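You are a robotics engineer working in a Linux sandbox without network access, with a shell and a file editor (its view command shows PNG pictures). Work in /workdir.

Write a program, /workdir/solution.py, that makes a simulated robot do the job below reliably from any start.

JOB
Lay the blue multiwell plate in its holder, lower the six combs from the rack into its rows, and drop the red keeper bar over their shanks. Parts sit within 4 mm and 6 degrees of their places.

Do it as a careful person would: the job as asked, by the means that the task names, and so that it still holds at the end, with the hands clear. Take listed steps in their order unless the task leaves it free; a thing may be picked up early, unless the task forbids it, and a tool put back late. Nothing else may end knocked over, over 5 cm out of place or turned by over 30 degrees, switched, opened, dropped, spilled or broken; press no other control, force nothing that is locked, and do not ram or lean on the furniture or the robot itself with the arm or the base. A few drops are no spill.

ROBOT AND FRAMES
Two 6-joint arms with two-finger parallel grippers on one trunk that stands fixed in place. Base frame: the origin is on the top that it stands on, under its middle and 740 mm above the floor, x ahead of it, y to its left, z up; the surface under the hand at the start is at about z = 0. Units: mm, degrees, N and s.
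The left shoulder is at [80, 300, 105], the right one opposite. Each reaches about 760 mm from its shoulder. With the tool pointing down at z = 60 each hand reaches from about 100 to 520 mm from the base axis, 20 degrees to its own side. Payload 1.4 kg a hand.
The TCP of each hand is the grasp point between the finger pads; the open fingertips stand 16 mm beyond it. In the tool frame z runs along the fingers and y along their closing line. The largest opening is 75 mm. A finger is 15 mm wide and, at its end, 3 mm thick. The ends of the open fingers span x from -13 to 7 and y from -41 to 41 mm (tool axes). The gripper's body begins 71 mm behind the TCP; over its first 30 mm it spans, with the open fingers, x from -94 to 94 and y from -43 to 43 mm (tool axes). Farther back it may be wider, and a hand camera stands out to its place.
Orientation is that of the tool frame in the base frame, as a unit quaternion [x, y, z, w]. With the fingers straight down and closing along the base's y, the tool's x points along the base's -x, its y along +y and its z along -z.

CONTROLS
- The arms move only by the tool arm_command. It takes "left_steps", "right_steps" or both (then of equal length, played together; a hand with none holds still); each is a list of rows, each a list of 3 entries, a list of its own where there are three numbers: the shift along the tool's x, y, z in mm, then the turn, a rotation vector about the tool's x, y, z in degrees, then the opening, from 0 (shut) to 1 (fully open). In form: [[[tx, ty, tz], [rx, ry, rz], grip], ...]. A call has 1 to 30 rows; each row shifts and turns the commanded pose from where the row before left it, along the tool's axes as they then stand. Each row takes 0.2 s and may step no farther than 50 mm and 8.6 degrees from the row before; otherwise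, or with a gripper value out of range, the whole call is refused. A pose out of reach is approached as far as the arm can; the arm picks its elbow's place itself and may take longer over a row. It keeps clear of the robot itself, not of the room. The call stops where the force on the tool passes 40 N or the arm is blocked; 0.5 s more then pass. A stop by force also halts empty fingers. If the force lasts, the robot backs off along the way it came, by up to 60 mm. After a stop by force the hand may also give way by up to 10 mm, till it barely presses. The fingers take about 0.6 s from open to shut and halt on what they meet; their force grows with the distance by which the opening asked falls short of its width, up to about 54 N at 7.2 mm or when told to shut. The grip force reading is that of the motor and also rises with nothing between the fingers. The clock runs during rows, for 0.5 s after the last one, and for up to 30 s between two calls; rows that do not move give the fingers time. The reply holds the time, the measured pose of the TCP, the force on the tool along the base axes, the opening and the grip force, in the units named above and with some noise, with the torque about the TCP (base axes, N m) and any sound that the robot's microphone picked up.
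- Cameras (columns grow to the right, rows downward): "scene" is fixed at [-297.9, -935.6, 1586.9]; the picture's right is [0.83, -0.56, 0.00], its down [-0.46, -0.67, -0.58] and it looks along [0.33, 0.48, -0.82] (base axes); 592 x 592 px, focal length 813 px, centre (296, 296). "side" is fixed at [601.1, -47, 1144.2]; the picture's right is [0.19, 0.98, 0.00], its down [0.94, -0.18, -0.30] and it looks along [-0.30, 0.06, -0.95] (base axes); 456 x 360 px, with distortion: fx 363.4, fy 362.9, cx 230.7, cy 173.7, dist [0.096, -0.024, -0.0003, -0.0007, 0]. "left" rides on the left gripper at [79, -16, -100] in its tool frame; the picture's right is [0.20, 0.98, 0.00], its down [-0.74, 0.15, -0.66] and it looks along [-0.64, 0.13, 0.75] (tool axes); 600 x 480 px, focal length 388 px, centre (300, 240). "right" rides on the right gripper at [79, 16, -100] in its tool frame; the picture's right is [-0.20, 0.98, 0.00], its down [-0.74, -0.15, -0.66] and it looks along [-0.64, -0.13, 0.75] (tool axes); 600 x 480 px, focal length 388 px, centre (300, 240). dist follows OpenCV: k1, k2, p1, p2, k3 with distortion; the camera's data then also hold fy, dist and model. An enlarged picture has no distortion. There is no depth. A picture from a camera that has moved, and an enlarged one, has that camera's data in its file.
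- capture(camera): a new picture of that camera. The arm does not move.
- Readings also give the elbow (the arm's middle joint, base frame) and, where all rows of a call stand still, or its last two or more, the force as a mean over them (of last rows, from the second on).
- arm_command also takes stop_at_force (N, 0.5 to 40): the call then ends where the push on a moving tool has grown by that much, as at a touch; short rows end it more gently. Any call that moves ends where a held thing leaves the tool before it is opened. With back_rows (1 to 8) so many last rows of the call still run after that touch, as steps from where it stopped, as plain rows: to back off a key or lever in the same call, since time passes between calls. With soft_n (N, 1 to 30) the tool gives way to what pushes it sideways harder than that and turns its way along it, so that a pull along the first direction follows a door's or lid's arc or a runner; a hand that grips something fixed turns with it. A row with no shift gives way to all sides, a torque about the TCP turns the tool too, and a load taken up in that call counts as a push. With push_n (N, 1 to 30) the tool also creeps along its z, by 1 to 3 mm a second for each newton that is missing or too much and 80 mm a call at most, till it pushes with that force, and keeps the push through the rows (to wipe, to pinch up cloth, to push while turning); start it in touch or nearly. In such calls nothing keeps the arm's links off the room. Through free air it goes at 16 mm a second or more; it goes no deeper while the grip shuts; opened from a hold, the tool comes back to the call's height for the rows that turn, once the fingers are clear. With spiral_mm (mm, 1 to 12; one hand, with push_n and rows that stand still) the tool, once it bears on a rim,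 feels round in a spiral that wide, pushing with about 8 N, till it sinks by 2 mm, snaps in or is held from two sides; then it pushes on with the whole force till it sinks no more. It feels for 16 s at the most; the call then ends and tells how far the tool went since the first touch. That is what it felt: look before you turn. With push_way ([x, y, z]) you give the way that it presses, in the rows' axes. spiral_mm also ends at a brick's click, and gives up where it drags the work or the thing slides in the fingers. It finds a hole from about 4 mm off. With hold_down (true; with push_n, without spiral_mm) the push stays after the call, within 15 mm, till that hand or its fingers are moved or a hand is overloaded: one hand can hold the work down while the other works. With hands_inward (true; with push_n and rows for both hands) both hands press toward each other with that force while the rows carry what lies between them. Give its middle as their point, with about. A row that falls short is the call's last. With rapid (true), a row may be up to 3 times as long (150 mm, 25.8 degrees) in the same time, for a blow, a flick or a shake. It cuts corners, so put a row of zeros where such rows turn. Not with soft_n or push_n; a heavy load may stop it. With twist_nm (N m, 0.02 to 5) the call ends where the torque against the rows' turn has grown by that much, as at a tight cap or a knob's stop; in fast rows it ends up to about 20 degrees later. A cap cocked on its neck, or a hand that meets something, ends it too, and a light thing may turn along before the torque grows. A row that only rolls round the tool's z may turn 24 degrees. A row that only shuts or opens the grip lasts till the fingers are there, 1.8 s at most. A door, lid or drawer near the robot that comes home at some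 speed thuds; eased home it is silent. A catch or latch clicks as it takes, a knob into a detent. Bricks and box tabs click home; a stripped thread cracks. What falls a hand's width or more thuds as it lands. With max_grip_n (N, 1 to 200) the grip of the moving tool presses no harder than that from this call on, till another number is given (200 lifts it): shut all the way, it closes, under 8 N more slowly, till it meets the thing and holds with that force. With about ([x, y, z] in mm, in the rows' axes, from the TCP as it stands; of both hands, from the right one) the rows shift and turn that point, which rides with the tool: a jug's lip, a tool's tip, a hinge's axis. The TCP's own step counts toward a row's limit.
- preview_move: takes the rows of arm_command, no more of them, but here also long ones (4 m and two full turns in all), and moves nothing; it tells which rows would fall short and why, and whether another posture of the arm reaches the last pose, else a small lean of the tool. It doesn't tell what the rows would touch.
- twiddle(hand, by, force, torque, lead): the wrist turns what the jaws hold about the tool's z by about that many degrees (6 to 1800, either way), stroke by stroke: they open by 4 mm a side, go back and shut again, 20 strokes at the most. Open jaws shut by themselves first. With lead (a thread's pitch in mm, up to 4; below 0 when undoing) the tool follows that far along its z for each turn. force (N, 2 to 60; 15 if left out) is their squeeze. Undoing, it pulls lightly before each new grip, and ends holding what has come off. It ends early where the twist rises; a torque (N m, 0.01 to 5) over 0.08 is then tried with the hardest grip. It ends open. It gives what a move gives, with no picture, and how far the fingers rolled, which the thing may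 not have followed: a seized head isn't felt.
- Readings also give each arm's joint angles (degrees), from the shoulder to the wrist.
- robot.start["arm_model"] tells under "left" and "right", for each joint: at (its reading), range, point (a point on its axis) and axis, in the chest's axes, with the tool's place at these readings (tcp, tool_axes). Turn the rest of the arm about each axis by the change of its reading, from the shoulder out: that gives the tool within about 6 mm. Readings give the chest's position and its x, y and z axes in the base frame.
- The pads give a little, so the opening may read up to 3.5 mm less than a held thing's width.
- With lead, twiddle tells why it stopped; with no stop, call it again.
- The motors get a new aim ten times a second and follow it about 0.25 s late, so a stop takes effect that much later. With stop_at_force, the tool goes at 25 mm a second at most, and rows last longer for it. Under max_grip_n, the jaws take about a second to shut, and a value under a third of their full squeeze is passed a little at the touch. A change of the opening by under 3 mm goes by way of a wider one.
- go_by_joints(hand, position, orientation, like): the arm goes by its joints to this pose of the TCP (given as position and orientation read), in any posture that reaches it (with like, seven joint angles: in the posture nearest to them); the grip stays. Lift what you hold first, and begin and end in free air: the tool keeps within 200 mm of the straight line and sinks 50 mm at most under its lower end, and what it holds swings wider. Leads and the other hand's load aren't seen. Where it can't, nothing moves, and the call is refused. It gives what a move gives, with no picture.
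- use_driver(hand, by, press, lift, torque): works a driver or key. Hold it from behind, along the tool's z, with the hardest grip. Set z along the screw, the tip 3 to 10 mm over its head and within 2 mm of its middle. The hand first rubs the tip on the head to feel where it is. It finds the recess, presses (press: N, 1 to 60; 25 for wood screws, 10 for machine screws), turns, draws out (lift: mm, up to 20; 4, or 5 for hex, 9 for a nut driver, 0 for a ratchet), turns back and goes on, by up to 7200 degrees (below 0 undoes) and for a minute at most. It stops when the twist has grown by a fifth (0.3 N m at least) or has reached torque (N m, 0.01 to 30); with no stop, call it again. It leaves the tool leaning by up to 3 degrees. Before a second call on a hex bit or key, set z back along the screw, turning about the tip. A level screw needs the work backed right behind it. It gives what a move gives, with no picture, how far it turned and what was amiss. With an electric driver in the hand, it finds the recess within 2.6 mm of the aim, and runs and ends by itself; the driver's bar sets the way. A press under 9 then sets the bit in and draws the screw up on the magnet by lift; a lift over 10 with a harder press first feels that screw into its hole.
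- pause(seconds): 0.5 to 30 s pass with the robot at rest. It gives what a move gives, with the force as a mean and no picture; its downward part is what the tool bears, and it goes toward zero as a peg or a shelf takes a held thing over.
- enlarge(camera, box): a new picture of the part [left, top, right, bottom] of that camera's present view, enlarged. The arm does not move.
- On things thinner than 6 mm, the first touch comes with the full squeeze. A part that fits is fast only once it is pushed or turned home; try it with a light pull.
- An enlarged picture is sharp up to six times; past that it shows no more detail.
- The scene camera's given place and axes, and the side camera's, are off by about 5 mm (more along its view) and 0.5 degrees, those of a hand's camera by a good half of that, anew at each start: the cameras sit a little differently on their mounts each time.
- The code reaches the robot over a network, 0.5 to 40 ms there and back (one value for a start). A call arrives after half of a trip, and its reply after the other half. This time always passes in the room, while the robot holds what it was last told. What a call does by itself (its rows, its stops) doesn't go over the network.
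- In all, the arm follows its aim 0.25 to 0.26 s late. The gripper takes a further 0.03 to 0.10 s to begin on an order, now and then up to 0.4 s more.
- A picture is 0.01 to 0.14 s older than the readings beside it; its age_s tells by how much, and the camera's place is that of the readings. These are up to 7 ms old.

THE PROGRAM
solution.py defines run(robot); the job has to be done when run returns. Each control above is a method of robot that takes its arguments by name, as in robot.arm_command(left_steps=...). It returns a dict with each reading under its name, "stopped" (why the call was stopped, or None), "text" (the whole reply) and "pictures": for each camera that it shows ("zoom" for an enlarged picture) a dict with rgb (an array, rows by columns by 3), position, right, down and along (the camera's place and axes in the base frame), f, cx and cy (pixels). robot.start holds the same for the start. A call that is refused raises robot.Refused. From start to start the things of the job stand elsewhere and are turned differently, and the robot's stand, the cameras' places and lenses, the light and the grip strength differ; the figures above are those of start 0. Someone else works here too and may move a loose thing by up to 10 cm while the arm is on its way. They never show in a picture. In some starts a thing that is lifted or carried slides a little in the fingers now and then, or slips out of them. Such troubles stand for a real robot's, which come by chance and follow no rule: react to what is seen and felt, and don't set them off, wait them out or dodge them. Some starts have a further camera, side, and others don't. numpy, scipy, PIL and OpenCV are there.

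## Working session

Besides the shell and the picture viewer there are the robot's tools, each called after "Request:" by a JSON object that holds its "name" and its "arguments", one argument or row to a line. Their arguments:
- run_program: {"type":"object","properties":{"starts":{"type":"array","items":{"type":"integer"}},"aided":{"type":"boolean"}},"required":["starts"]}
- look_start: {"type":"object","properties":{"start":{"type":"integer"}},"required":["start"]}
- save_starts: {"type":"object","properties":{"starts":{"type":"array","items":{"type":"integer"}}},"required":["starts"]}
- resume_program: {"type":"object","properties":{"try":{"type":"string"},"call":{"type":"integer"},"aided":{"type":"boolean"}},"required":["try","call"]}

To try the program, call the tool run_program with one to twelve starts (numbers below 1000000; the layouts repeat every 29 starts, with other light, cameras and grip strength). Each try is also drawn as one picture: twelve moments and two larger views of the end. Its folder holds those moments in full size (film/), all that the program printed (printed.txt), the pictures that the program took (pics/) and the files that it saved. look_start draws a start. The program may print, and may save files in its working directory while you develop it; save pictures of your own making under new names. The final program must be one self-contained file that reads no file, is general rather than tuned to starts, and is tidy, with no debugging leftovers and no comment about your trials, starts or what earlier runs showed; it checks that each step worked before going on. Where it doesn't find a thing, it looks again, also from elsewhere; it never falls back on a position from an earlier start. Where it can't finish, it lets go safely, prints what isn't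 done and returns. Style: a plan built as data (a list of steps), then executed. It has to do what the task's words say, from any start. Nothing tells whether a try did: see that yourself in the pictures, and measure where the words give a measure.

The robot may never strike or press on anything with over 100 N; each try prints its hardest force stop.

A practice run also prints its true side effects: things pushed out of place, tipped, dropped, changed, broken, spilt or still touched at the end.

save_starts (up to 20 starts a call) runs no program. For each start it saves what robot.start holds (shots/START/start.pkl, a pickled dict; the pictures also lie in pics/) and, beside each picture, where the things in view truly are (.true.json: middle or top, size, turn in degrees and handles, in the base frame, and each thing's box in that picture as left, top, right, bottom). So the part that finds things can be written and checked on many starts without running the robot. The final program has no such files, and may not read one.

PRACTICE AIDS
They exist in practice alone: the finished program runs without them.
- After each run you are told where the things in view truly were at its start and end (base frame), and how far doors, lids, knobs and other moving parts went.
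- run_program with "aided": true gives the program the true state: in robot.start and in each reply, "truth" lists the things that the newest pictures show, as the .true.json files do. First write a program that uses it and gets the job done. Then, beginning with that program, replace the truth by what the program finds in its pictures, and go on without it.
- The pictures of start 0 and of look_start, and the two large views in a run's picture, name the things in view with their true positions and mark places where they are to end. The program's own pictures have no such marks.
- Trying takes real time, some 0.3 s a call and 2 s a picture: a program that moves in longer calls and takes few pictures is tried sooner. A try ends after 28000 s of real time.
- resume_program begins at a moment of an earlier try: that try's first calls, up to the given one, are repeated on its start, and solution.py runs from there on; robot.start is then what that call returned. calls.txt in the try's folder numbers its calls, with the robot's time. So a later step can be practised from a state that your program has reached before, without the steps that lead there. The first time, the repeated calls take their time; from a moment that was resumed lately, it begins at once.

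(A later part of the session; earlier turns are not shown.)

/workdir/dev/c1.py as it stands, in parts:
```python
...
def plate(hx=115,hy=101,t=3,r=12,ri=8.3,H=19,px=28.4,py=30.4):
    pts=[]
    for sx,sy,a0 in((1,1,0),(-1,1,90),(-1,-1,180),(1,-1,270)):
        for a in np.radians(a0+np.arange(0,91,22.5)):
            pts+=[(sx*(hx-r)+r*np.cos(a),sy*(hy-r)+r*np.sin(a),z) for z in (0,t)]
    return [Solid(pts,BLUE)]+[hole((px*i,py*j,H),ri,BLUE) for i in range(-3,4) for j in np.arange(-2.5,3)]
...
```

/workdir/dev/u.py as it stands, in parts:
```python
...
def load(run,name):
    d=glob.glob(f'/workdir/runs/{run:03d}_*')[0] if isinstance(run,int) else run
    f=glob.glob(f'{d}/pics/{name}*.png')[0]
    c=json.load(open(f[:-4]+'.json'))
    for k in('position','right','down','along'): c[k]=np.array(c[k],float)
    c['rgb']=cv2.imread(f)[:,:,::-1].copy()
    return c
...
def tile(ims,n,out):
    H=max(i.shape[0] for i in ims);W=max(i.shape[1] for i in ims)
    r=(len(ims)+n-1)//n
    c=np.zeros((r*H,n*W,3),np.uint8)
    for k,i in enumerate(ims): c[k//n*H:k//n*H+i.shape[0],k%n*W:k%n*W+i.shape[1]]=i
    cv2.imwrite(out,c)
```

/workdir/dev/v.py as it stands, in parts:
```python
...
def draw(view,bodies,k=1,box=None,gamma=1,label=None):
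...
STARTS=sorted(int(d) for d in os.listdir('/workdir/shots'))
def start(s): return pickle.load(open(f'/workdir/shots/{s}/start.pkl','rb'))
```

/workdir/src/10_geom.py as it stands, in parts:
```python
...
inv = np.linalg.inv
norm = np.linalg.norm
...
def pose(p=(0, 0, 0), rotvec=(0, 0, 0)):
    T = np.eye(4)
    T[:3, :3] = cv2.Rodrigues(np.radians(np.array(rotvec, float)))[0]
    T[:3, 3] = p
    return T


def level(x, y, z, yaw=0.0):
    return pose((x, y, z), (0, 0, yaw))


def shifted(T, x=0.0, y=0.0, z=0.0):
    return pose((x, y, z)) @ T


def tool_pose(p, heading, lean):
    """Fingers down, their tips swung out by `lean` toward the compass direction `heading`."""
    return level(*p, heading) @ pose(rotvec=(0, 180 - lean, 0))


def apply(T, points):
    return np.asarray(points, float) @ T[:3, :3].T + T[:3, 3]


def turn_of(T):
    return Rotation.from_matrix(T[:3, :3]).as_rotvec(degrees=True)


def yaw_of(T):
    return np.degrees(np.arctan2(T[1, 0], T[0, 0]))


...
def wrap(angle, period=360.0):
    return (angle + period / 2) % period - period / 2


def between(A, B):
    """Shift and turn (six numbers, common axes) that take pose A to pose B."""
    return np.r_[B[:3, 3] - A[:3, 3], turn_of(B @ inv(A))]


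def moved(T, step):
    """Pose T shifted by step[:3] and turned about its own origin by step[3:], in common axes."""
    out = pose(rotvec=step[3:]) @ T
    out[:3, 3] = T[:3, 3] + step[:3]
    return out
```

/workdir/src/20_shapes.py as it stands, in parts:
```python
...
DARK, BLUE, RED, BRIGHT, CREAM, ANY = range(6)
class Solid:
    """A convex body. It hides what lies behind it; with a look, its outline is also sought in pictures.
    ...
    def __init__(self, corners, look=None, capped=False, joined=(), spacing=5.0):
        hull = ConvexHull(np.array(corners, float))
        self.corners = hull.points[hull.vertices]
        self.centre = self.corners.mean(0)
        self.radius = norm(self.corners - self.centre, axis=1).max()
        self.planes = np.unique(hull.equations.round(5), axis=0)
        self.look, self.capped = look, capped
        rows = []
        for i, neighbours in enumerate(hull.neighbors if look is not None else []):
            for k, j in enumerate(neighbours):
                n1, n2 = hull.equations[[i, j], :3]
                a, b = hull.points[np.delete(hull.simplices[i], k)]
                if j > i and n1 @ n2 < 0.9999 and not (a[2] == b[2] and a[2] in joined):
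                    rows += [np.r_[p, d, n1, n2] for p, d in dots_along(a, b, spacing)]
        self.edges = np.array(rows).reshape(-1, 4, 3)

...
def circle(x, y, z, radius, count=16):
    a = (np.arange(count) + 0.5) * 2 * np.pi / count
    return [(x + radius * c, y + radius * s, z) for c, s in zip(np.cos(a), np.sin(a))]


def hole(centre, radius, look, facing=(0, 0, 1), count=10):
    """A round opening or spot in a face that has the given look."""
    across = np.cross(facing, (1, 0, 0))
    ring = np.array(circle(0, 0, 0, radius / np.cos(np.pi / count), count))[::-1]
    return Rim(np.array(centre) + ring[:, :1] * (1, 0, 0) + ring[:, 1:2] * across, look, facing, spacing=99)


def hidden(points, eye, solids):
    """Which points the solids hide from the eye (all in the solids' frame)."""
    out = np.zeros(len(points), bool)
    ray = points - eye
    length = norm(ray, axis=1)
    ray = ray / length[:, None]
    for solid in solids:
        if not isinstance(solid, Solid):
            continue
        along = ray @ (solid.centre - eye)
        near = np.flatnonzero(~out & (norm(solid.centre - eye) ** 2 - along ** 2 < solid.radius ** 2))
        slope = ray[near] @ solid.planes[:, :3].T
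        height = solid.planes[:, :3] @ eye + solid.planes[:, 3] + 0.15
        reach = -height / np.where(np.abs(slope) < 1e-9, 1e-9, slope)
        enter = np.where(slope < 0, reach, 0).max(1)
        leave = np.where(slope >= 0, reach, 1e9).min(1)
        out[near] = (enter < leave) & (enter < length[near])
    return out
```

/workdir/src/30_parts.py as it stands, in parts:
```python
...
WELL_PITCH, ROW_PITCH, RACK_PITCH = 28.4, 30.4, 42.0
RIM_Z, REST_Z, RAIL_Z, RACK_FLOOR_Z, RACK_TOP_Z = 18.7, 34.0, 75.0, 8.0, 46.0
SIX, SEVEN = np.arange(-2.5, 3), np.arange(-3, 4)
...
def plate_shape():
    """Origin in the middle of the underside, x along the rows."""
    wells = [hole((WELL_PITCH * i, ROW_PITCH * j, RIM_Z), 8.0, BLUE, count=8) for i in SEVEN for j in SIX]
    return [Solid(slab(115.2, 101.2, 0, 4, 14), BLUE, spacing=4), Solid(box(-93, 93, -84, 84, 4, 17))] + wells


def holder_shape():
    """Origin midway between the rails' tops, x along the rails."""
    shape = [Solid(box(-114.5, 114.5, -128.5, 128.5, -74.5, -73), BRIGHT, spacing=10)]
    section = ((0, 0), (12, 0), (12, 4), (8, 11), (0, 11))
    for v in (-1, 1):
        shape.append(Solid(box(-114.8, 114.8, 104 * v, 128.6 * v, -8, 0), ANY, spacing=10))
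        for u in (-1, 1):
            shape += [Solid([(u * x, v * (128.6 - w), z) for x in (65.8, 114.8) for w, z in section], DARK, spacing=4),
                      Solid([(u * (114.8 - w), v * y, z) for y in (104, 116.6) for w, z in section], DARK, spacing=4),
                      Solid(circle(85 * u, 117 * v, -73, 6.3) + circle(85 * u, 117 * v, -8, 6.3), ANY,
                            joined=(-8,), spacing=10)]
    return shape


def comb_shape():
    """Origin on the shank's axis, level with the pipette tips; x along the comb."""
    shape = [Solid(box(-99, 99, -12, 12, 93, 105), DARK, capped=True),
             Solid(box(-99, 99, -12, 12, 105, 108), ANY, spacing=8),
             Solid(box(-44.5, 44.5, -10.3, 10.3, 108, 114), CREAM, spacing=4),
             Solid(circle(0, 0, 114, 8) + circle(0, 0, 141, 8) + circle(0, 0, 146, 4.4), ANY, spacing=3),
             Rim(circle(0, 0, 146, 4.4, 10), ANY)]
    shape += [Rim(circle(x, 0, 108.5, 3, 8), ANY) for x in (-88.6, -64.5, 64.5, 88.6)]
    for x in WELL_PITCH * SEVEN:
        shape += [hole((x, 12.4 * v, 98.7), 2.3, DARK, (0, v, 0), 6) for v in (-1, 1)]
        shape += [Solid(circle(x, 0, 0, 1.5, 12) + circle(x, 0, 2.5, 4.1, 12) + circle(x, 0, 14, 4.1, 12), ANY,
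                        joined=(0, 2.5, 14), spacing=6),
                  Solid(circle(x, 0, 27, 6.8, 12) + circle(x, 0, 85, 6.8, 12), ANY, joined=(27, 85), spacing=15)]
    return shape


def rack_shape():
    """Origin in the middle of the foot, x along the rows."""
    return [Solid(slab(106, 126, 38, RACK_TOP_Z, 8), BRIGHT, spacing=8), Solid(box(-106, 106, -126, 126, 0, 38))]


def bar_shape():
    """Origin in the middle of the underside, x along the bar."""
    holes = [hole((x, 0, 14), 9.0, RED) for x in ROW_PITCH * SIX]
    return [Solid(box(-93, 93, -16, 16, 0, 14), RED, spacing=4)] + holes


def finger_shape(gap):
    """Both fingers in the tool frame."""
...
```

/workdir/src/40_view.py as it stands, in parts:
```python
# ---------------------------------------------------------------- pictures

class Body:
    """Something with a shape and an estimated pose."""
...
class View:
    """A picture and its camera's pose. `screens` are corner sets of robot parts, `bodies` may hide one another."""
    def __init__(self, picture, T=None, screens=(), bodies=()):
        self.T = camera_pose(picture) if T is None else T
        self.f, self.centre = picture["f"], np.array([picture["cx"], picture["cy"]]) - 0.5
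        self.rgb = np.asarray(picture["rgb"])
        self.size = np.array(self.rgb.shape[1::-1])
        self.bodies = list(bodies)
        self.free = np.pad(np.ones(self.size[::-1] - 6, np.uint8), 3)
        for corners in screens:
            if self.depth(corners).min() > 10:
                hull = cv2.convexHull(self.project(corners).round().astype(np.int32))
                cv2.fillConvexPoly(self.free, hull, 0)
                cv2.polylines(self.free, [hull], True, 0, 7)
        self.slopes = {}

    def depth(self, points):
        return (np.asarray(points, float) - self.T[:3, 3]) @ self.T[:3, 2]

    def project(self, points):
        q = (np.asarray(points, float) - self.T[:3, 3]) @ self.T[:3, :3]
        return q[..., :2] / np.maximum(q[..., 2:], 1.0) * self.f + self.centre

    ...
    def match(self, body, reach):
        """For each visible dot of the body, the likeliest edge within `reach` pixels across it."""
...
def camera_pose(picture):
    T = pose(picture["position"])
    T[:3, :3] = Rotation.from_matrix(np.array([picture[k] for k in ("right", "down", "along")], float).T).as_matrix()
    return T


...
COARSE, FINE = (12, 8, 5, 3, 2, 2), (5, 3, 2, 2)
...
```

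```bash
cd /workdir; python - <<'E'
s=open('src/10_geom.py').read()
s=s.replace("    return Rotation.from_matrix(T[:3, :3]).as_rotvec(degrees=True)","    return np.degrees(cv2.Rodrigues(T[:3, :3])[0].ravel())")
s=s.replace('''    out[:3, 3] = T[:3, 3] + step[:3]
    return out
''','''    out[:3, 3] = T[:3, 3] + step[:3]
    return out


def levelled(T, z):
    return level(T[0, 3], T[1, 3], z, yaw_of(T))


def facing(T, heading):
    """Every part looks the same after half a turn: the one of its two poses whose yaw is nearer the heading."""
    return T if abs(wrap(yaw_of(T) - heading)) <= 90 else T @ level(0, 0, 0, 180)
''')
open('src/10_geom.py','w').write(s)
s=open('src/30_parts.py').read()
s=s.replace("18.7, 34.0, 75.0, 8.0, 46.0","18.7, 34.0, 74.0, 8.0, 46.0")
a=s.index("    shape = [Solid(box(-114.5"); b=s.index("def comb_shape")
s=s[:a]+'''    shape = [Solid(box(-113.7, 113.7, -127.5, 127.5, -74, -72.4), BRIGHT, spacing=10)]
    section = ((0, 0), (11.9, 0), (11.9, 4), (7.9, 11), (0, 11))
    for v in (-1, 1):
        shape.append(Solid(box(-113.9, 113.9, 103.2 * v, 127.6 * v, -8, 0), ANY, spacing=10))
        for u in (-1, 1):
            shape += [Solid([(u * x, v * (127.6 - w), z) for x in (65.3, 113.9) for w, z in section], DARK, spacing=4),
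                      Solid([(u * (113.9 - w), v * y, z) for y in (103.2, 115.7) for w, z in section], DARK, spacing=4),
                      Solid(circle(84.3 * u, 116 * v, -72.4, 6.2) + circle(84.3 * u, 116 * v, -8, 6.2), ANY,
                            joined=(-8,), spacing=10)]
    return shape


'''+s[b:]
open('src/30_parts.py','w').write(s)
s=open('src/20_shapes.py').read()
s=s.replace("facing","normal")
s=s.replace('''def hole(''','''def rod(a, b, radius):
    ball = [p for z in (-0.6, 0.6) for p in circle(0, 0, z * radius, 0.9 * radius, 8)]
    return np.vstack([np.add(end, ball) for end in (a, b)])


def hole(''')
open('src/20_shapes.py','w').write(s)
E
cat > src/50_arm.py <<'E'
# ---------------------------------------------------------------- arms

JOINTS = [0, 1, 3, 4, 5, 6]
GIVE = np.degrees(1 / np.array([80, 80, 80, 40, 10, 10]))  # of the motors, degrees per N m
FLEX = np.degrees(1 / np.array([200, 200, 200, 100, 50, 50]))  # behind the motors, unseen by the readings
READING_ERROR = np.array([1.0, 1.0, 1.5, 2.0, 2.0, 2.0, 5.0, 5.0])  # of the six joints, and of the foot's x and y
FULL_GAP = 75.0


class Trouble(Exception):
    """A step did not go as planned."""


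class Arm:
    """One arm. Poses are true tool poses: the readings are corrected by what the hand's camera has shown."""

    def __init__(self, robot, side):
        self.robot, self.side = robot, side
        model, chest = robot.start["arm_model"][side], np.array(robot.start["chest position"], float)
        self.home, self.limits, self.points, self.axes = (
            np.array(model[key], float)[JOINTS] for key in ("at", "range", "point", "axis"))
        self.points += chest
        self.axes /= norm(self.axes, axis=1, keepdims=True)
        self.home_tool = pose(model["tcp"] + chest)
        self.home_tool[:3, :3] = Rotation.from_matrix(np.transpose(model["tool_axes"])).as_matrix()
        self.error, self.trim, self.weight, self.opening = np.zeros(8), np.zeros(6), 0.0, FULL_GAP
        self.q = self.home
        self.note(robot.start)
        self.aim, self.command = self.q, self.chain(self.q)[0]
        self.mount = self.given_mount = inv(self.command) @ camera_pose(robot.start["pictures"][side])

    def note(self, reply):
        T = pose(reply[self.side + "_position"])
        T[:3, :3] = Rotation.from_quat(reply[self.side + "_orientation"]).as_matrix()
        self.q = self.solve(T, np.array(reply[self.side + "_joint angles"])[JOINTS])[0]
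        self.gap = reply[self.side + "_finger_gap"]

    def chain(self, q):
        """The tool's pose at these joint angles, its change per degree of each, and the joints' places."""
        T, points, axes = np.eye(4), [], []
        for point, axis, angle in zip(self.points, self.axes, q - self.home):
            points.append(apply(T, point))
            axes.append(T[:3, :3] @ axis)
            T = T @ pose(point, axis * angle) @ pose(-point)
        T = T @ self.home_tool
        return T, np.c_[np.radians(np.cross(axes, T[:3, 3] - points)), axes].T, np.array(points)

    def solve(self, T, q):
        """Joint angles near q for the pose, and the least room that they leave to a joint's limit."""
        scale = np.array([1, 1, 1, 3.5, 3.5, 3.5])
        for _ in range(40):
            at, J, _ = self.chain(q)
            miss, J = between(at, T) * scale, J * scale[:, None]
            if norm(miss) < 0.02:
                return q, min((q - self.limits[:, 0]).min(), (self.limits[:, 1] - q).min())
            step = np.linalg.solve(J.T @ J + 0.01 * np.eye(6), J.T @ miss)
            q = q + step * min(1, 20 / np.abs(step).max())
        return q, -90.0

    def torques(self, q):
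        return -self.weight * np.degrees(self.chain(q)[1][2]) / 1000

    def true(self, q=None):
        q = self.q if q is None else q
        return shifted(self.chain(q + self.error[:6] + FLEX * self.torques(q))[0], *self.error[6:])

    def joints_for(self, T, near=None):
        """The joint readings at which the tool truly has this pose, and their room to the limits."""
        q, room = self.solve(shifted(T, *-self.error[6:]), self.aim if near is None else near)
        q = q - self.error[:6] - FLEX * self.torques(q)
        return q, min(room, (q - self.limits[:, 0]).min(), (self.limits[:, 1] - q).min())

    def room(self, *poses):
        """The least room to a joint's limit at these poses, in degrees; below zero one is out of reach."""
        rooms = []
        for T in poses:
            x, y = T[:2, 3] - self.points[0, :2]
            rooms.append(self.joints_for(T, np.array([-np.degrees(np.arctan2(y, x)), 0, 90, 60, 90, 0]))[1])
        return min(rooms)

    def error_slopes(self, point):
        """How a frame that rides with the tool at this point moves with each of the reading errors."""
        T, J, _ = self.chain(self.q + self.error[:6])
        J[:3] += np.cross(np.radians(J[3:].T), point - T[:3, 3]).T
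        return np.c_[J, np.eye(6, 2)]

    def camera_slack(self):
        J = self.error_slopes((self.true() @ self.mount)[:3, 3]) * READING_ERROR
        return J @ J.T

    def learn(self, view):
        """Take the fitted pose of the hand's camera as true, by the least change to the reading errors."""
        tool = view.T @ inv(self.mount)
        for _ in range(3):
            J = self.error_slopes(tool[:3, 3]) * READING_ERROR
            self.error += READING_ERROR * (np.linalg.pinv(J) @ between(self.true(), tool))

    def screens(self):
        """Corner sets that cover the hand and the arm."""
        T, joints = self.true(), self.chain(self.q + self.error[:6])[2]
        hand = [s.corners for s in finger_shape(self.gap)]
        hand += [box(-50, 22, -62, 62, -75, -50), box(-40, 40, -45, 45, -130, -70), rod((30, 0, -115), self.mount[:3, 3], 20)]
        return [apply(T, c) for c in hand] + [rod(a, b, 45) for a, b in zip(joints, joints[1:])]

    def move(self, *stops, speed=30.0, opening=None, fine=False):
        """Go through the stops on straight lines, at `speed` mm a row; a fine move keeps the trim."""
        q, path = self.aim, []
        for a, b in zip((self.true(q),) + stops, stops):
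            step = between(a, b)
            count = int(max(norm(step[:3]) / speed, norm(step[3:]) / min(7.0, speed / 4))) + 1
            for i in range(count):
                q, room = self.joints_for(moved(a, step * (i + 1) / count), q)
                if room < -2:
                    raise Trouble(f"the {self.side} hand can't reach a pose on its way")
                path.append(q)
        self.opening = self.opening if opening is None else opening
        commands = []
        for q in path:
            self.trim = self.trim * (1.0 if fine else 0.7)
            commands.append(self.chain(q - GIVE * self.torques(q) + self.trim)[0])
        self.aim = q
        self.send(commands + commands[-1:])

    def send(self, commands, **options):
        rows = []
        for T in commands:
            step = between(self.command, T)
            count = int(max(norm(step[:3]) / 49, norm(step[3:]) / 8.5)) + 1
            for _ in range(count):
                back = self.command[:3, :3].T / count
                rows.append([(back @ step[:3]).tolist(), (back @ step[3:]).tolist(), self.opening / FULL_GAP])
                self.command = moved(self.command, step / count)
        for first in range(0, len(rows), 30):
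            reply = self.robot.arm_command(**{self.side + "_steps": rows[first:first + 30]}, **options)
            self.note(reply)
            if reply["stopped"] or "out of reach" in reply["text"]:
                self.aim, self.command, self.trim = self.q, self.chain(self.q)[0], np.zeros(6)
            if reply["stopped"]:
                raise Trouble(f"the {self.side} arm was stopped: {reply['stopped']}")

    def miss(self, points=((0, 0, 0),)):
        """How far these points of the tool frame lie from where they are aimed: sideways at most, and upward."""
        off = apply(self.true(), points) - apply(self.true(self.aim), points)
        return norm(off[:, :2], axis=1).max(), off[:, 2].mean()

    def settle(self, T, points=((0, 0, 0),), sideways=1.2, upward=2.0, speed=15.0, tries=6):
        """Go to the pose and trim the command until the points have come to rest close to their aim."""
        for _ in range(tries):
            self.move(T, speed=speed, fine=True)
            aside, above = self.miss(points)
            if aside < sideways and abs(above) < upward:
                return
            self.trim = np.clip(self.trim + 0.7 * (self.aim - self.q), -2.5, 2.5)

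    def grip(self, opening):
        self.opening = opening
        self.send([self.command] * 4)


E
cat > src/60_job.py <<'E'
# ---------------------------------------------------------------- the job

ON_TABLE = (100, 100, 0.7, 0.2, 0.2, 30)  # how far a loose thing that stands level may be from where it is thought to be
IN_RACK = (100, 100, 0.7, 3, 0.3, 30)
BOLTED = (0.01,) * 6
SEAT_Z = RIM_Z - 88.0  # of a comb's tips, above the plate's underside
BLOCK_Z = 114.0


def sideways(slack, T):
    """The covariance for deviations that are given along a body's own axes."""
    R = block_diag(T[:3, :3], T[:3, :3]) * slack
    return R @ R.T


def gaps(a, b):
    """Least distance, seen from above, between each set of points in a and the points b."""
    return norm(a[..., :, None, :2] - b[:, :2], axis=-1).min((-1, -2))


class Job:
    def __init__(self, robot):
        self.robot = robot
        self.left, self.right = Arm(robot, "left"), Arm(robot, "right")
        self.scene = robot.start["pictures"]["scene"]
        self.holder = Body("holder", holder_shape())
        self.plate = Body("plate", plate_shape())
        self.rack = Body("rack", rack_shape())
        self.bar = Body("keeper bar", bar_shape())
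        self.combs = [Body(f"comb {i + 1}", comb_shape()) for i in range(6)]
        self.placed = []

    # ------------------------------------------------------------ looking

    def bodies(self):
        return [b for b in [self.holder, self.plate, self.rack, self.bar] + self.combs if b.T is not None]

    def screens(self):
        return self.left.screens() + self.right.screens()

    def hand_view(self, arm):
        picture = self.robot.capture(camera=arm.side)["pictures"][arm.side]
        arm.q = arm.solve(camera_pose(picture) @ inv(arm.given_mount), arm.q)[0]
        return View(picture, arm.true() @ arm.mount, self.screens(), self.bodies())

    def scene_view(self, centre, radius):
        whole = View(self.scene)
        half = min(radius * whole.f / whole.depth(centre), whole.size.min() / 2)
        middle = np.clip(whole.project(centre), half, whole.size - half)
        box = np.r_[middle - half, middle + half].round().astype(int).tolist()
        picture = self.robot.enlarge(camera="scene", box=box)["pictures"]["zoom"]
        return View(picture, None, self.screens(), self.bodies())

    def calibrate(self, arm, view):
        """Find where the hand's camera sits from the fingers in its picture."""
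        own = View(view.picture, arm.given_mount)
        fingers = Body("fingers", finger_shape(arm.gap), np.eye(4))
        fit, = adjust([(own, fingers)], {own: (4, 4, 4, 0.4, 0.4, 0.4)}, (16,) + COARSE)
        if fit.share > 0.4:
            arm.mount = own.T
        view.T = arm.true() @ arm.mount

    def register(self, arm, view, body, slack, span, others=()):
        """Find the body in the hand's view, and fit both it and the arm's reading errors."""
        T, fit = seek(view, body, span)
        if fit.share < 0.4 or fit.hits < 40:
            return False
        anchors = {view: view.T, body: body.T}
        view.T = body.T @ inv(facing(T, yaw_of(body.T))) @ view.T
        adjust([(view, b) for b in (body, *others)], {view: arm.camera_slack(), body: sideways(slack, body.T)},
               COARSE[1:], anchors)
        arm.learn(view)
        return True

    def find_in_scene(self, body, guess, span, z):
        view = self.scene_view(guess[:3, 3], span[0] + 140)
        T, fit = seek(view, Body(body.name, body.shape, guess), span)
        if fit.share < 0.4 or fit.hits < 40:
            raise Trouble(f"the {body.name} isn't to be found")
        eye = view.T[:3, 3]
        return level(*(eye + (T[:3, 3] - eye) * (z - eye[2]) / (T[2, 3] - eye[2])), yaw_of(facing(T, yaw_of(guess))))

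    def lookout(self, arm):
        """From here the hand's camera sees the holder and what hangs over it."""
        side = 1 if arm is self.left else -1
        holder = level(290, -45, RAIL_Z) if self.holder.T is None else self.holder.T
        return holder @ tool_pose((-140, 160 * side, 150), -47 * side, 38)

    # ------------------------------------------------------------ steps

    def raise_hands(self):
        for arm in (self.left, self.right):
            x, y, z = arm.true()[:3, 3]
            stops = [next((T for T in (tool_pose((x, y, height), 0, lean) for lean in range(0, 45, 3)) if arm.room(T) > 2),
                          tool_pose((x, y, height), 0, 45)) for height in np.arange(225, z, -25)[::-1]]
            arm.move(*stops, speed=15)
            arm.move(self.lookout(arm))

    def survey(self):
        self.holder.T = self.find_in_scene(self.holder, level(290, -45, RAIL_Z), (80, 80, 0, 0, 0, 10), RAIL_Z)
        self.plate.T = self.find_in_scene(self.plate, level(330, -330, REST_Z, -90), (130, 130, 0, 0, 0, 55), REST_Z)
        self.bar.T = self.find_in_scene(self.bar, level(350, -470, 0), (170, 170, 0, 0, 0, 90), 0)
        shape = rack_shape() + [s for j in SIX for s in placed(comb_shape()[:4], pose((0, RACK_PITCH * j, RACK_FLOOR_Z)))]
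        self.rack.T = self.find_in_scene(Body("rack", shape), level(345, 270, 0), (120, 110, 0, 0, 0, 40), 0)
        for comb, j in zip(self.combs, SIX):
            comb.T = self.rack.T @ pose((0, RACK_PITCH * j, RACK_FLOOR_Z))
        for arm in (self.left, self.right):
            arm.move(self.lookout(arm))
            view = self.hand_view(arm)
            self.calibrate(arm, view)
            self.register(arm, view, self.holder, (6, 6, 0.3, 0.05, 0.05, 0.5), (25, 25, 25, 6, 6, 6))


E
cat > src/90_run.py <<'E'
PLAN = [("raise the hands", Job.raise_hands),
        ("find the things", Job.survey)]


def run(robot):
    job = Job(robot)
    for name, step, *arguments in PLAN:
        step(job, *arguments)
E
python - <<'E'
s=open('/workdir/src/40_view.py').read()
s=s.replace("""        self.T = camera_pose(picture) if T is None else T
""","""        self.picture, self.T = picture, camera_pose(picture) if T is None else T
""")
open('/workdir/src/40_view.py','w').write(s)
s=open('/workdir/src/20_shapes.py').read()
s=s.replace("""        self.look, self.capped = look, capped
""","""        self.look, self.capped, self.joined, self.spacing = look, capped, joined, spacing
""")
s=s.replace('''def hidden(''','''def placed(solids, T):
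    return [Solid(apply(T, s.corners), s.look, s.capped, (), s.spacing) for s in solids]


def hidden(''')
open('/workdir/src/20_shapes.py','w').write(s)
E
cat > dev/tail.py <<'E'


# ================================================================ development harness
import pickle as _pk, time as _time, os as _os, traceback as _tb, glob as _glob
np.set_printoptions(suppress=True, precision=1, linewidth=200)
_LOG = []
_N = [0]
_TRUTH = {}


def _draw(view, bodies, label):
    im = view.rgb[:, :, ::-1].copy()
    im[view.free == 0, 0] = np.minimum(im[view.free == 0, 0].astype(int) + 40, 255)
    for b in bodies:
        p, t, n, s = view.match(b, 2)
        if not len(p):
            continue
        px = view.project(apply(b.T, p))
        e = np.abs(((t - px) * n).sum(1))
        for q, ok in zip(px, (s > .2) & (e < 1.2)):
            cv2.circle(im, tuple(np.round(q * 8).astype(int).tolist()), 8, (0, 200, 0) if ok else (255, 0, 255), -1, cv2.LINE_AA, 3)
    cv2.putText(im, label, (4, im.shape[0] - 8), 0, .55, (0, 255, 255), 2)
    return im


def _fmt(T):
    r = turn_of(level(0, 0, 0, -yaw_of(T)) @ T)
    return f"[{T[0,3]:.1f} {T[1,3]:.1f} {T[2,3]:.1f} | {r[0]:.1f} {r[1]:.1f} {yaw_of(T):.1f}]"


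class _Robot:
    def __init__(self, robot):
        self._r, self.start, self.Refused = robot, robot.start, robot.Refused

    def __getattr__(self, name):
        def call(**k):
            r = getattr(self._r, name)(**k)
            _N[0] += 1
            slim = {a: b for a, b in r.items() if a != 'pictures'}
            slim['pictures'] = {c: {a: b for a, b in p.items() if a != 'rgb'} for c, p in r['pictures'].items()}
            for c, p in r['pictures'].items():
                p['tag'] = f"{_N[0]:03d}_{c}"
            _LOG.append(dict(n=_N[0], name=name, args=k, reply=slim))
            if r.get('truth'):
                _TRUTH['now'] = r['truth']
            return r
        return call


_adjust0, _seek0, _send0, _learn0 = adjust, seek, Arm.send, Arm.learn
_DEPTH = [0]


def adjust(sights, slack, *a, **k):
    before = {i: i.T for i in slack}
    fits = _adjust0(sights, slack, *a, **k)
    if not _DEPTH[0]:
        for v in dict.fromkeys(v for v, _ in sights):
            tag = v.picture.get('tag', 'start')
            bs = [b for w, b in sights if w is v]
            if bs[0].name == 'fingers':
                tag += 'F'
            cv2.imwrite(f'o_{tag}.jpg', _draw(v, bs, tag), [1, 90])
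            print(f'   fit {tag}:', ', '.join(f'{b.name} {f.hits}/{f.share:.2f}' for (w, b), f in zip(sights, fits) if w is v),
                  '| cam', between(before[v], v.T) if v in slack else '')
        for b in slack:
            if isinstance(b, Body) and np.abs(between(before[b], b.T)).max() > 0.15:
                t = [x for x in _TRUTH.get('now', []) if b.name.split()[0] in x['name'] and 'case' not in x['name']]
                c = apply(b.T, (0, 0, {'c': 73, 'p': 9.5, 'k': 7, 'r': 23}.get(b.name[0], 0)))
                t = min(t, key=lambda x: norm(c - x['centre'])) if t else None
                print(f'      {b.name} {_fmt(b.T)}', f"truth off {c - t['centre']} yaw {wrap(yaw_of(b.T) - t['yaw'] + 90 * (b.name[0] == 'k'), 180):.1f} tilt {t['tilt']}" if t else '')
    return fits


def seek(view, body, *a, **k):
    _DEPTH[0] += 1
    t0 = _time.time()
    T, fit = _seek0(view, body, *a, **k)
    _DEPTH[0] -= 1
    tag = view.picture.get('tag', 'start')
    print(f'   seek {body.name} in {tag}: {fit.hits}/{fit.share:.2f} {_fmt(T)} off {between(body.T, T)} {_time.time() - t0:.1f}s')
    cv2.imwrite(f'o_{tag}_s{body.name[0]}.jpg', _draw(view, [Body(body.name, body.shape, T)], tag + ' seek ' + body.name), [1, 90])
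    return T, fit


def _send(self, commands, **k):
    try:
        _send0(self, commands, **k)
    finally:
        r = _LOG[-1]['reply']
        _LOG[-1]['arm'] = dict(side=self.side, aim=self.aim, q=self.q, cmd=self.solve(self.command, self.aim)[0], weight=self.weight,
                               trim=self.trim, error=self.error.copy())
        print(f"{_N[0]:3d} t={r['time_s']} {self.side[0]} at {self.true()[:3, 3]} miss {between(self.true(self.aim), self.true())} gap {self.gap} F {r[self.side + '_ft_force']} {r['stopped'] or ''} {'OUT OF REACH' if 'out of reach' in r['text'] else ''}",
              *[l for l in r['text'].split('\n') if 'sound' in l or 'hear' in l])


def _learn(self, view):
    _learn0(self, view)
    _LOG[-1].setdefault('learn', []).append(dict(side=self.side, q=self.q, T=self.true(), weight=self.weight))
    print(f'      {self.side} error', self.error)


Arm.send, Arm.learn = _send, _learn


def _state(job):
    def pack(x):
        if isinstance(x, Body): return ('B', x.name)
        if isinstance(x, list) and x and isinstance(x[0], Body): return ('L', [b.name for b in x])
        return ('V', x)
    bodies = [job.holder, job.plate, job.rack, job.bar] + job.combs
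    return dict(n=_N[0], T={b.name: b.T for b in bodies},
                arms={a.side: {k: pack(v) for k, v in a.__dict__.items() if k != 'robot'} for a in (job.left, job.right)},
                job={k: pack(v) for k, v in job.__dict__.items() if k not in ('robot', 'left', 'right')})


def _restore(job, st):
    bodies = {b.name: b for b in [job.holder, job.plate, job.rack, job.bar] + job.combs}
    un = lambda p: bodies[p[1]] if p[0] == 'B' else [bodies[n] for n in p[1]] if p[0] == 'L' else p[1]
    for n, T in st['T'].items(): bodies[n].T = T
    for a in (job.left, job.right): a.__dict__.update({k: un(v) for k, v in st['arms'][a.side].items()})
    job.__dict__.update({k: un(v) for k, v in st['job'].items()})
    _N[0] = st['n']


_run0 = run


def run(robot):
    global PLAN
    r = _Robot(robot)
    first = 0
    if RESUME:
        r.start = _pk.load(open(f'/workdir/{RESUME[0]}/start.pkl', 'rb'))
        first = RESUME[1]
    _pk.dump(r.start, open('start.pkl', 'wb'))

    def wrapped(i, name, step):
        def go(job, *a):
            if i < first or i > LAST: return
            if RESUME and i == first and not _LOG: _restore(job, _pk.load(open(f'/workdir/{RESUME[0]}/state_{i}.pkl', 'rb')))
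            if not _os.path.exists(f'state_{i}.pkl'): _pk.dump(_state(job), open(f'state_{i}.pkl', 'wb'))
            print(f'===== step {i} {name} (after call {_N[0]})')
            try:
                step(job, *a)
            except Trouble as e:
                print('!!!!! Trouble:', e)
                raise
            _pk.dump(_state(job), open(f'state_{i + 1}.pkl', 'wb'))
        return go
    plan0 = PLAN
    PLAN = [(s[0], wrapped(i, s[0], s[1]), *s[2:]) for i, s in enumerate(PLAN)]
    try:
        _run0(r)
    except Exception:
        print(_tb.format_exc())
    finally:
        PLAN = plan0
        _pk.dump(_LOG, open('log.pkl', 'wb'))
E
cat > dev/build.sh <<'E'
#!/bin/bash
# build.sh final | build.sh [LAST] [runs/NNN_startK STEP]
cd /workdir
cat src/*.py > solution.py
[ "$1" = final ] && exit
cat dev/tail.py >> solution.py
echo "LAST = ${1:-99}" >> solution.py
if [ -n "$2" ]; then echo "RESUME = ('$2', $3)" >> solution.py; python -c "import pickle;print('resume at call',pickle.load(open('$2/state_$3.pkl','rb'))['n'])"; else echo "RESUME = None" >> solution.py; fi
python -m py_compile solution.py
E
chmod +x dev/build.sh; dev/build.sh
cat > dev/t.py <<'E'
from v import *
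class R: pass
for s in STARTS:
    r=R(); r.start=start(s); j=Job(r); o=[]
    for arm in (j.left,j.right):
        x,y,z=arm.true()[:3,3]
        o.append([arm.true()[:3,3].round().tolist(),[next((lean for lean in range(0,45,3) if arm.room(tool_pose((x,y,h),0,lean))>2),None) for h in np.arange(225,z,-25)[::-1]]])
    print(s,o)
for hx in(260,310):
  for hy in(-20,-70):
    j.holder.T=level(hx,hy,74)
    for arm in (j.left,j.right): 
        q,m=arm.joints_for(j.lookout(arm)); print(hx,hy,arm.side,q,round(m,1),arm.chain(q)[2][2])
ims=[]
for s in (1,8):
    r=R(); r.start=start(s); j=Job(r)
    for c in('scene','left','right'):
        ims.append(draw(View(r.start['pictures'][c],None,j.screens()),[]))
tile(ims,3,'v/a.png')
E
python dev/t.py
```

```text
0 [[[305.0, 297.0, 129.0], [0, 3, 9, 15]], [[398.0, -297.0, 125.0], [3, 6, 12, 18]]]
1 [[[383.0, 223.0, 131.0], [3, 6, 12, 18]], [[397.0, -297.0, 125.0], [0, 3, 6, 12, 18]]]
2 [[[237.0, 461.0, 129.0], [0, 3, 12, 21]], [[398.0, -296.0, 112.0], [0, 3, 6, 12, 18]]]
3 [[[297.0, 239.0, 138.0], [0, 3, 9, 15]], [[396.0, -297.0, 135.0], [3, 6, 12, 18]]]
4 [[[395.0, 296.0, 133.0], [3, 6, 12, 18]], [[398.0, -296.0, 114.0], [0, 3, 6, 12, 18]]]
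5 [[[299.0, 244.0, 133.0], [0, 3, 9, 15]], [[396.0, -297.0, 129.0], [3, 6, 12, 18]]]
6 [[[293.0, 373.0, 131.0], [0, 3, 9, 15]], [[397.0, -297.0, 127.0], [3, 6, 12, 18]]]
7 [[[398.0, 296.0, 136.0], [3, 6, 12, 18]], [[397.0, -297.0, 103.0], [0, 3, 6, 12, 18]]]
8 [[[305.0, 298.0, 132.0], [0, 3, 9, 15]], [[396.0, -297.0, 127.0], [3, 6, 12, 18]]]
10 [[[398.0, 296.0, 135.0], [3, 6, 12, 18]], [[399.0, -297.0, 117.0], [0, 3, 6, 12, 18]]]
11 [[[387.0, 220.0, 127.0], [3, 6, 12, 18]], [[397.0, -297.0, 124.0], [0, 3, 6, 12, 18]]]
12 [[[297.0, 244.0, 135.0], [0, 3, 9, 15]], [[395.0, -296.0, 132.0], [3, 6, 12, 18]]]
13 [[[305.0, 297.0, 133.0], [0, 3, 9, 15]], [[397.0, -297.0, 134.0], [3, 6, 12, 18]]]
15 [[[388.0, 221.0, 134.0], [3, 6, 12, 18]], [[396.0, -297.0, 129.0], [3, 6, 12, 18]]]
16 [[[306.0, 295.0, 145.0], [0, 3, 9, 15]], [[396.0, -297.0, 131.0], [3, 6, 12, 18]]]
17 [[[397.0, 297.0, 134.0], [3, 6, 12, 18]], [[397.0, -296.0, 124.0], [0, 3, 6, 12, 18]]]
18 [[[399.0, 296.0, 139.0], [3, 6, 12, 18]], [[396.0, -297.0, 134.0], [3, 6, 12, 18]]]
19 [[[397.0, 297.0, 177.0], [12, 18]], [[397.0, -296.0, 129.0], [3, 6, 12, 18]]]
260 -20 left [ 82.82 -38.17 110.36  75.45 111.11  29.63] 12.6 [ 42.02 442.05 312.52]
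260 -20 right [ 78.83 -45.61 111.7   80.34 108.95  26.07] 7.7 [  27.22 -465.46  289.73]
260 -70 left [ 85.04 -28.42 106.85  69.97 112.29  31.66] 18.0 [ 50.78 405.3  337.15]
260 -70 right [ 55.76 -54.45 111.95  84.83  95.37   6.92] 3.2 [ -49.74 -461.02  258.56]
310 -20 left [ 59.94 -36.49 110.88  68.32  97.92  10.26] 19.7 [ -8.72 418.6  317.21]
310 -20 right [ 47.8  -42.73 112.35  72.38  90.49   0.63] 15.6 [ -47.01 -417.87  298.99]
310 -70 left [ 68.28 -27.35 107.15  64.14 102.91  17.06] 23.9 [ 22.4  394.15 339.45]
310 -70 right [ 17.79 -46.64 111.9   80.45  72.51 -23.78] 7.5 [-103.83 -352.51  286.32]
```

View /workdir/v/a.png

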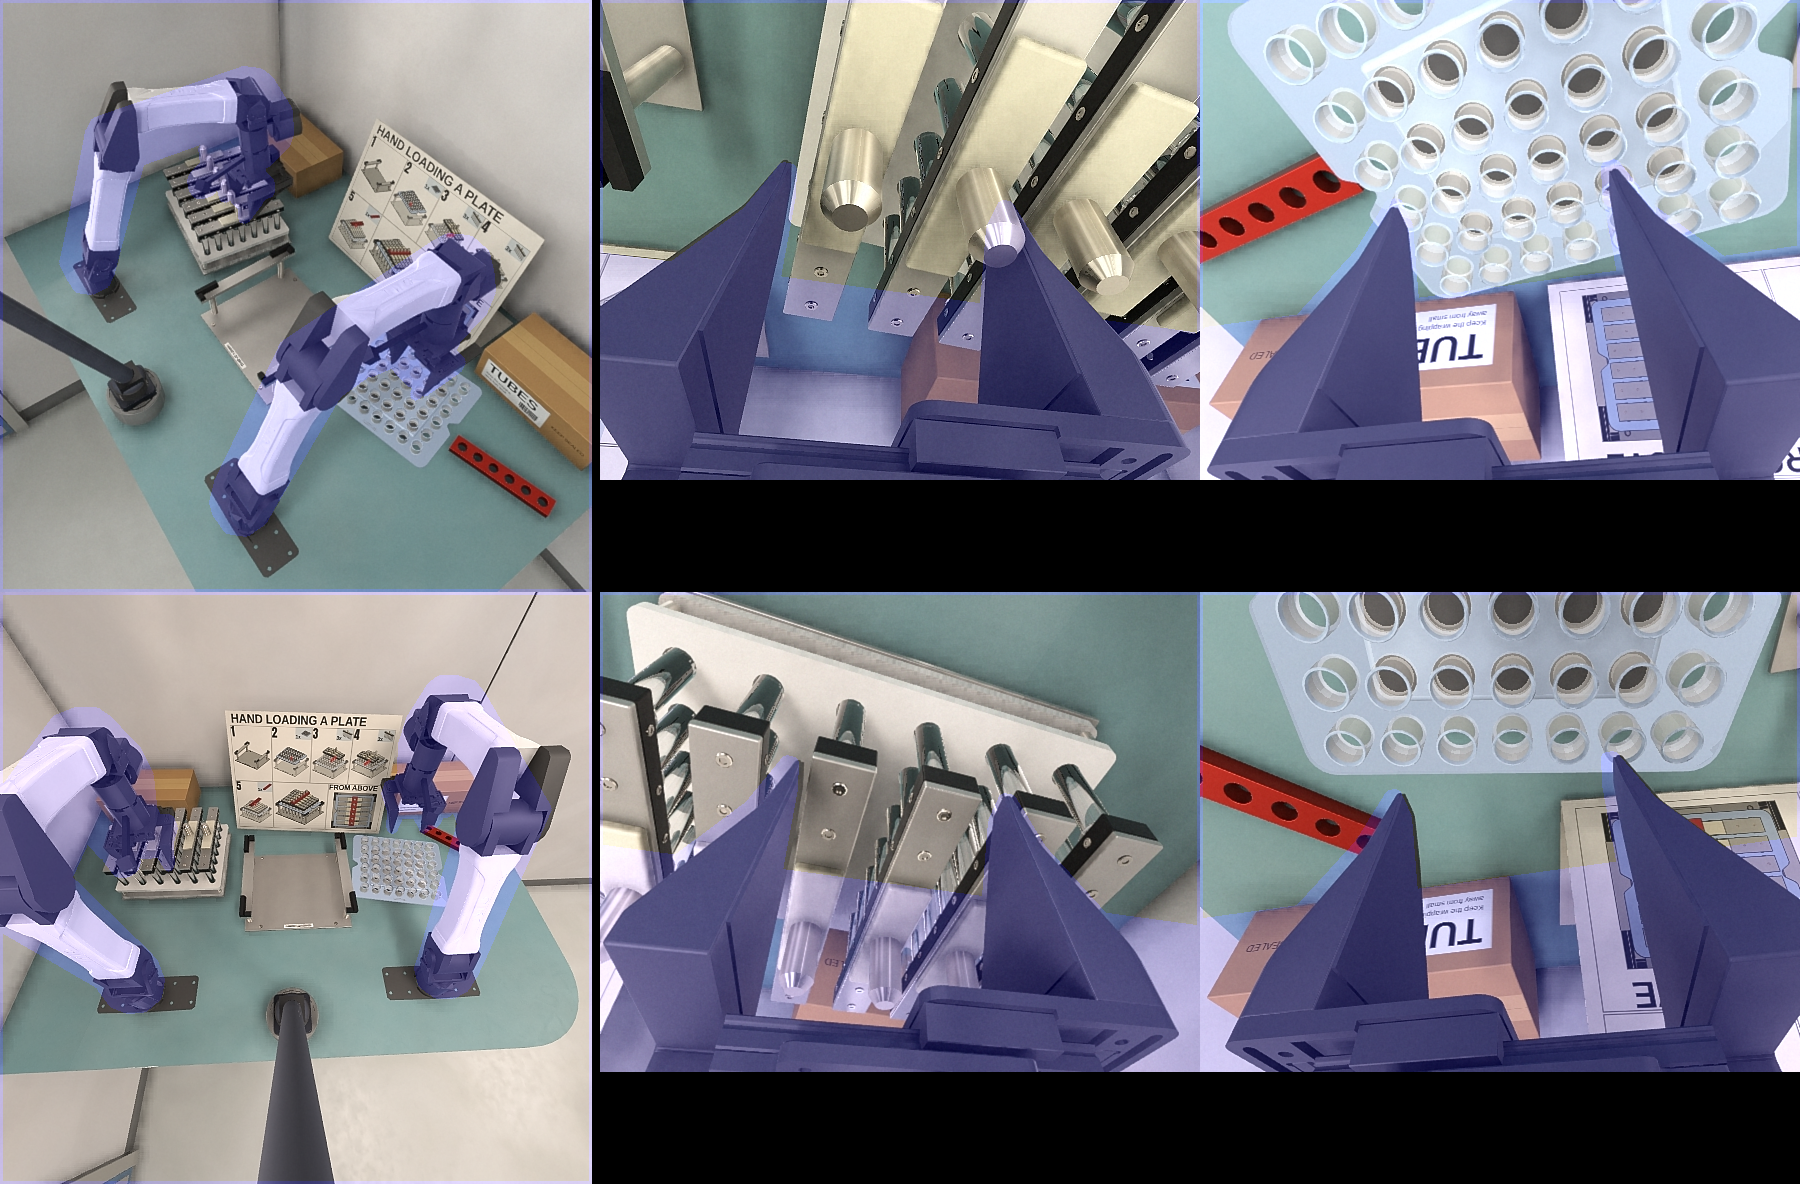

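```bash
cd /workdir; python - <<'E'
s=open('src/50_arm.py').read()
s=s.replace("""[box(-50, 22, -62, 62, -75, -50), box(-40, 40, -45, 45, -130, -70), rod((30, 0, -115), self.mount[:3, 3], 20)]""","""[box(-50, 0, -62, 62, -75, -56), box(-40, 25, -45, 45, -130, -80),
                 rod((30, 0, -115), self.mount[:3, 3], 20)]""")
open('src/50_arm.py','w').write(s)
s=open('src/60_job.py').read()
s=s.replace("""        return holder @ tool_pose((-140, 160 * side, 150), -47 * side, 38)
""","""        poses = [holder @ tool_pose((-140, 160 * side, z), -47 * side, 38) for z in (150, 142, 134)]
        return max(poses, key=lambda T: min(arm.room(T), 4))
""")
open('src/60_job.py','w').write(s)
E
dev/build.sh
```

```text
(no output)
```

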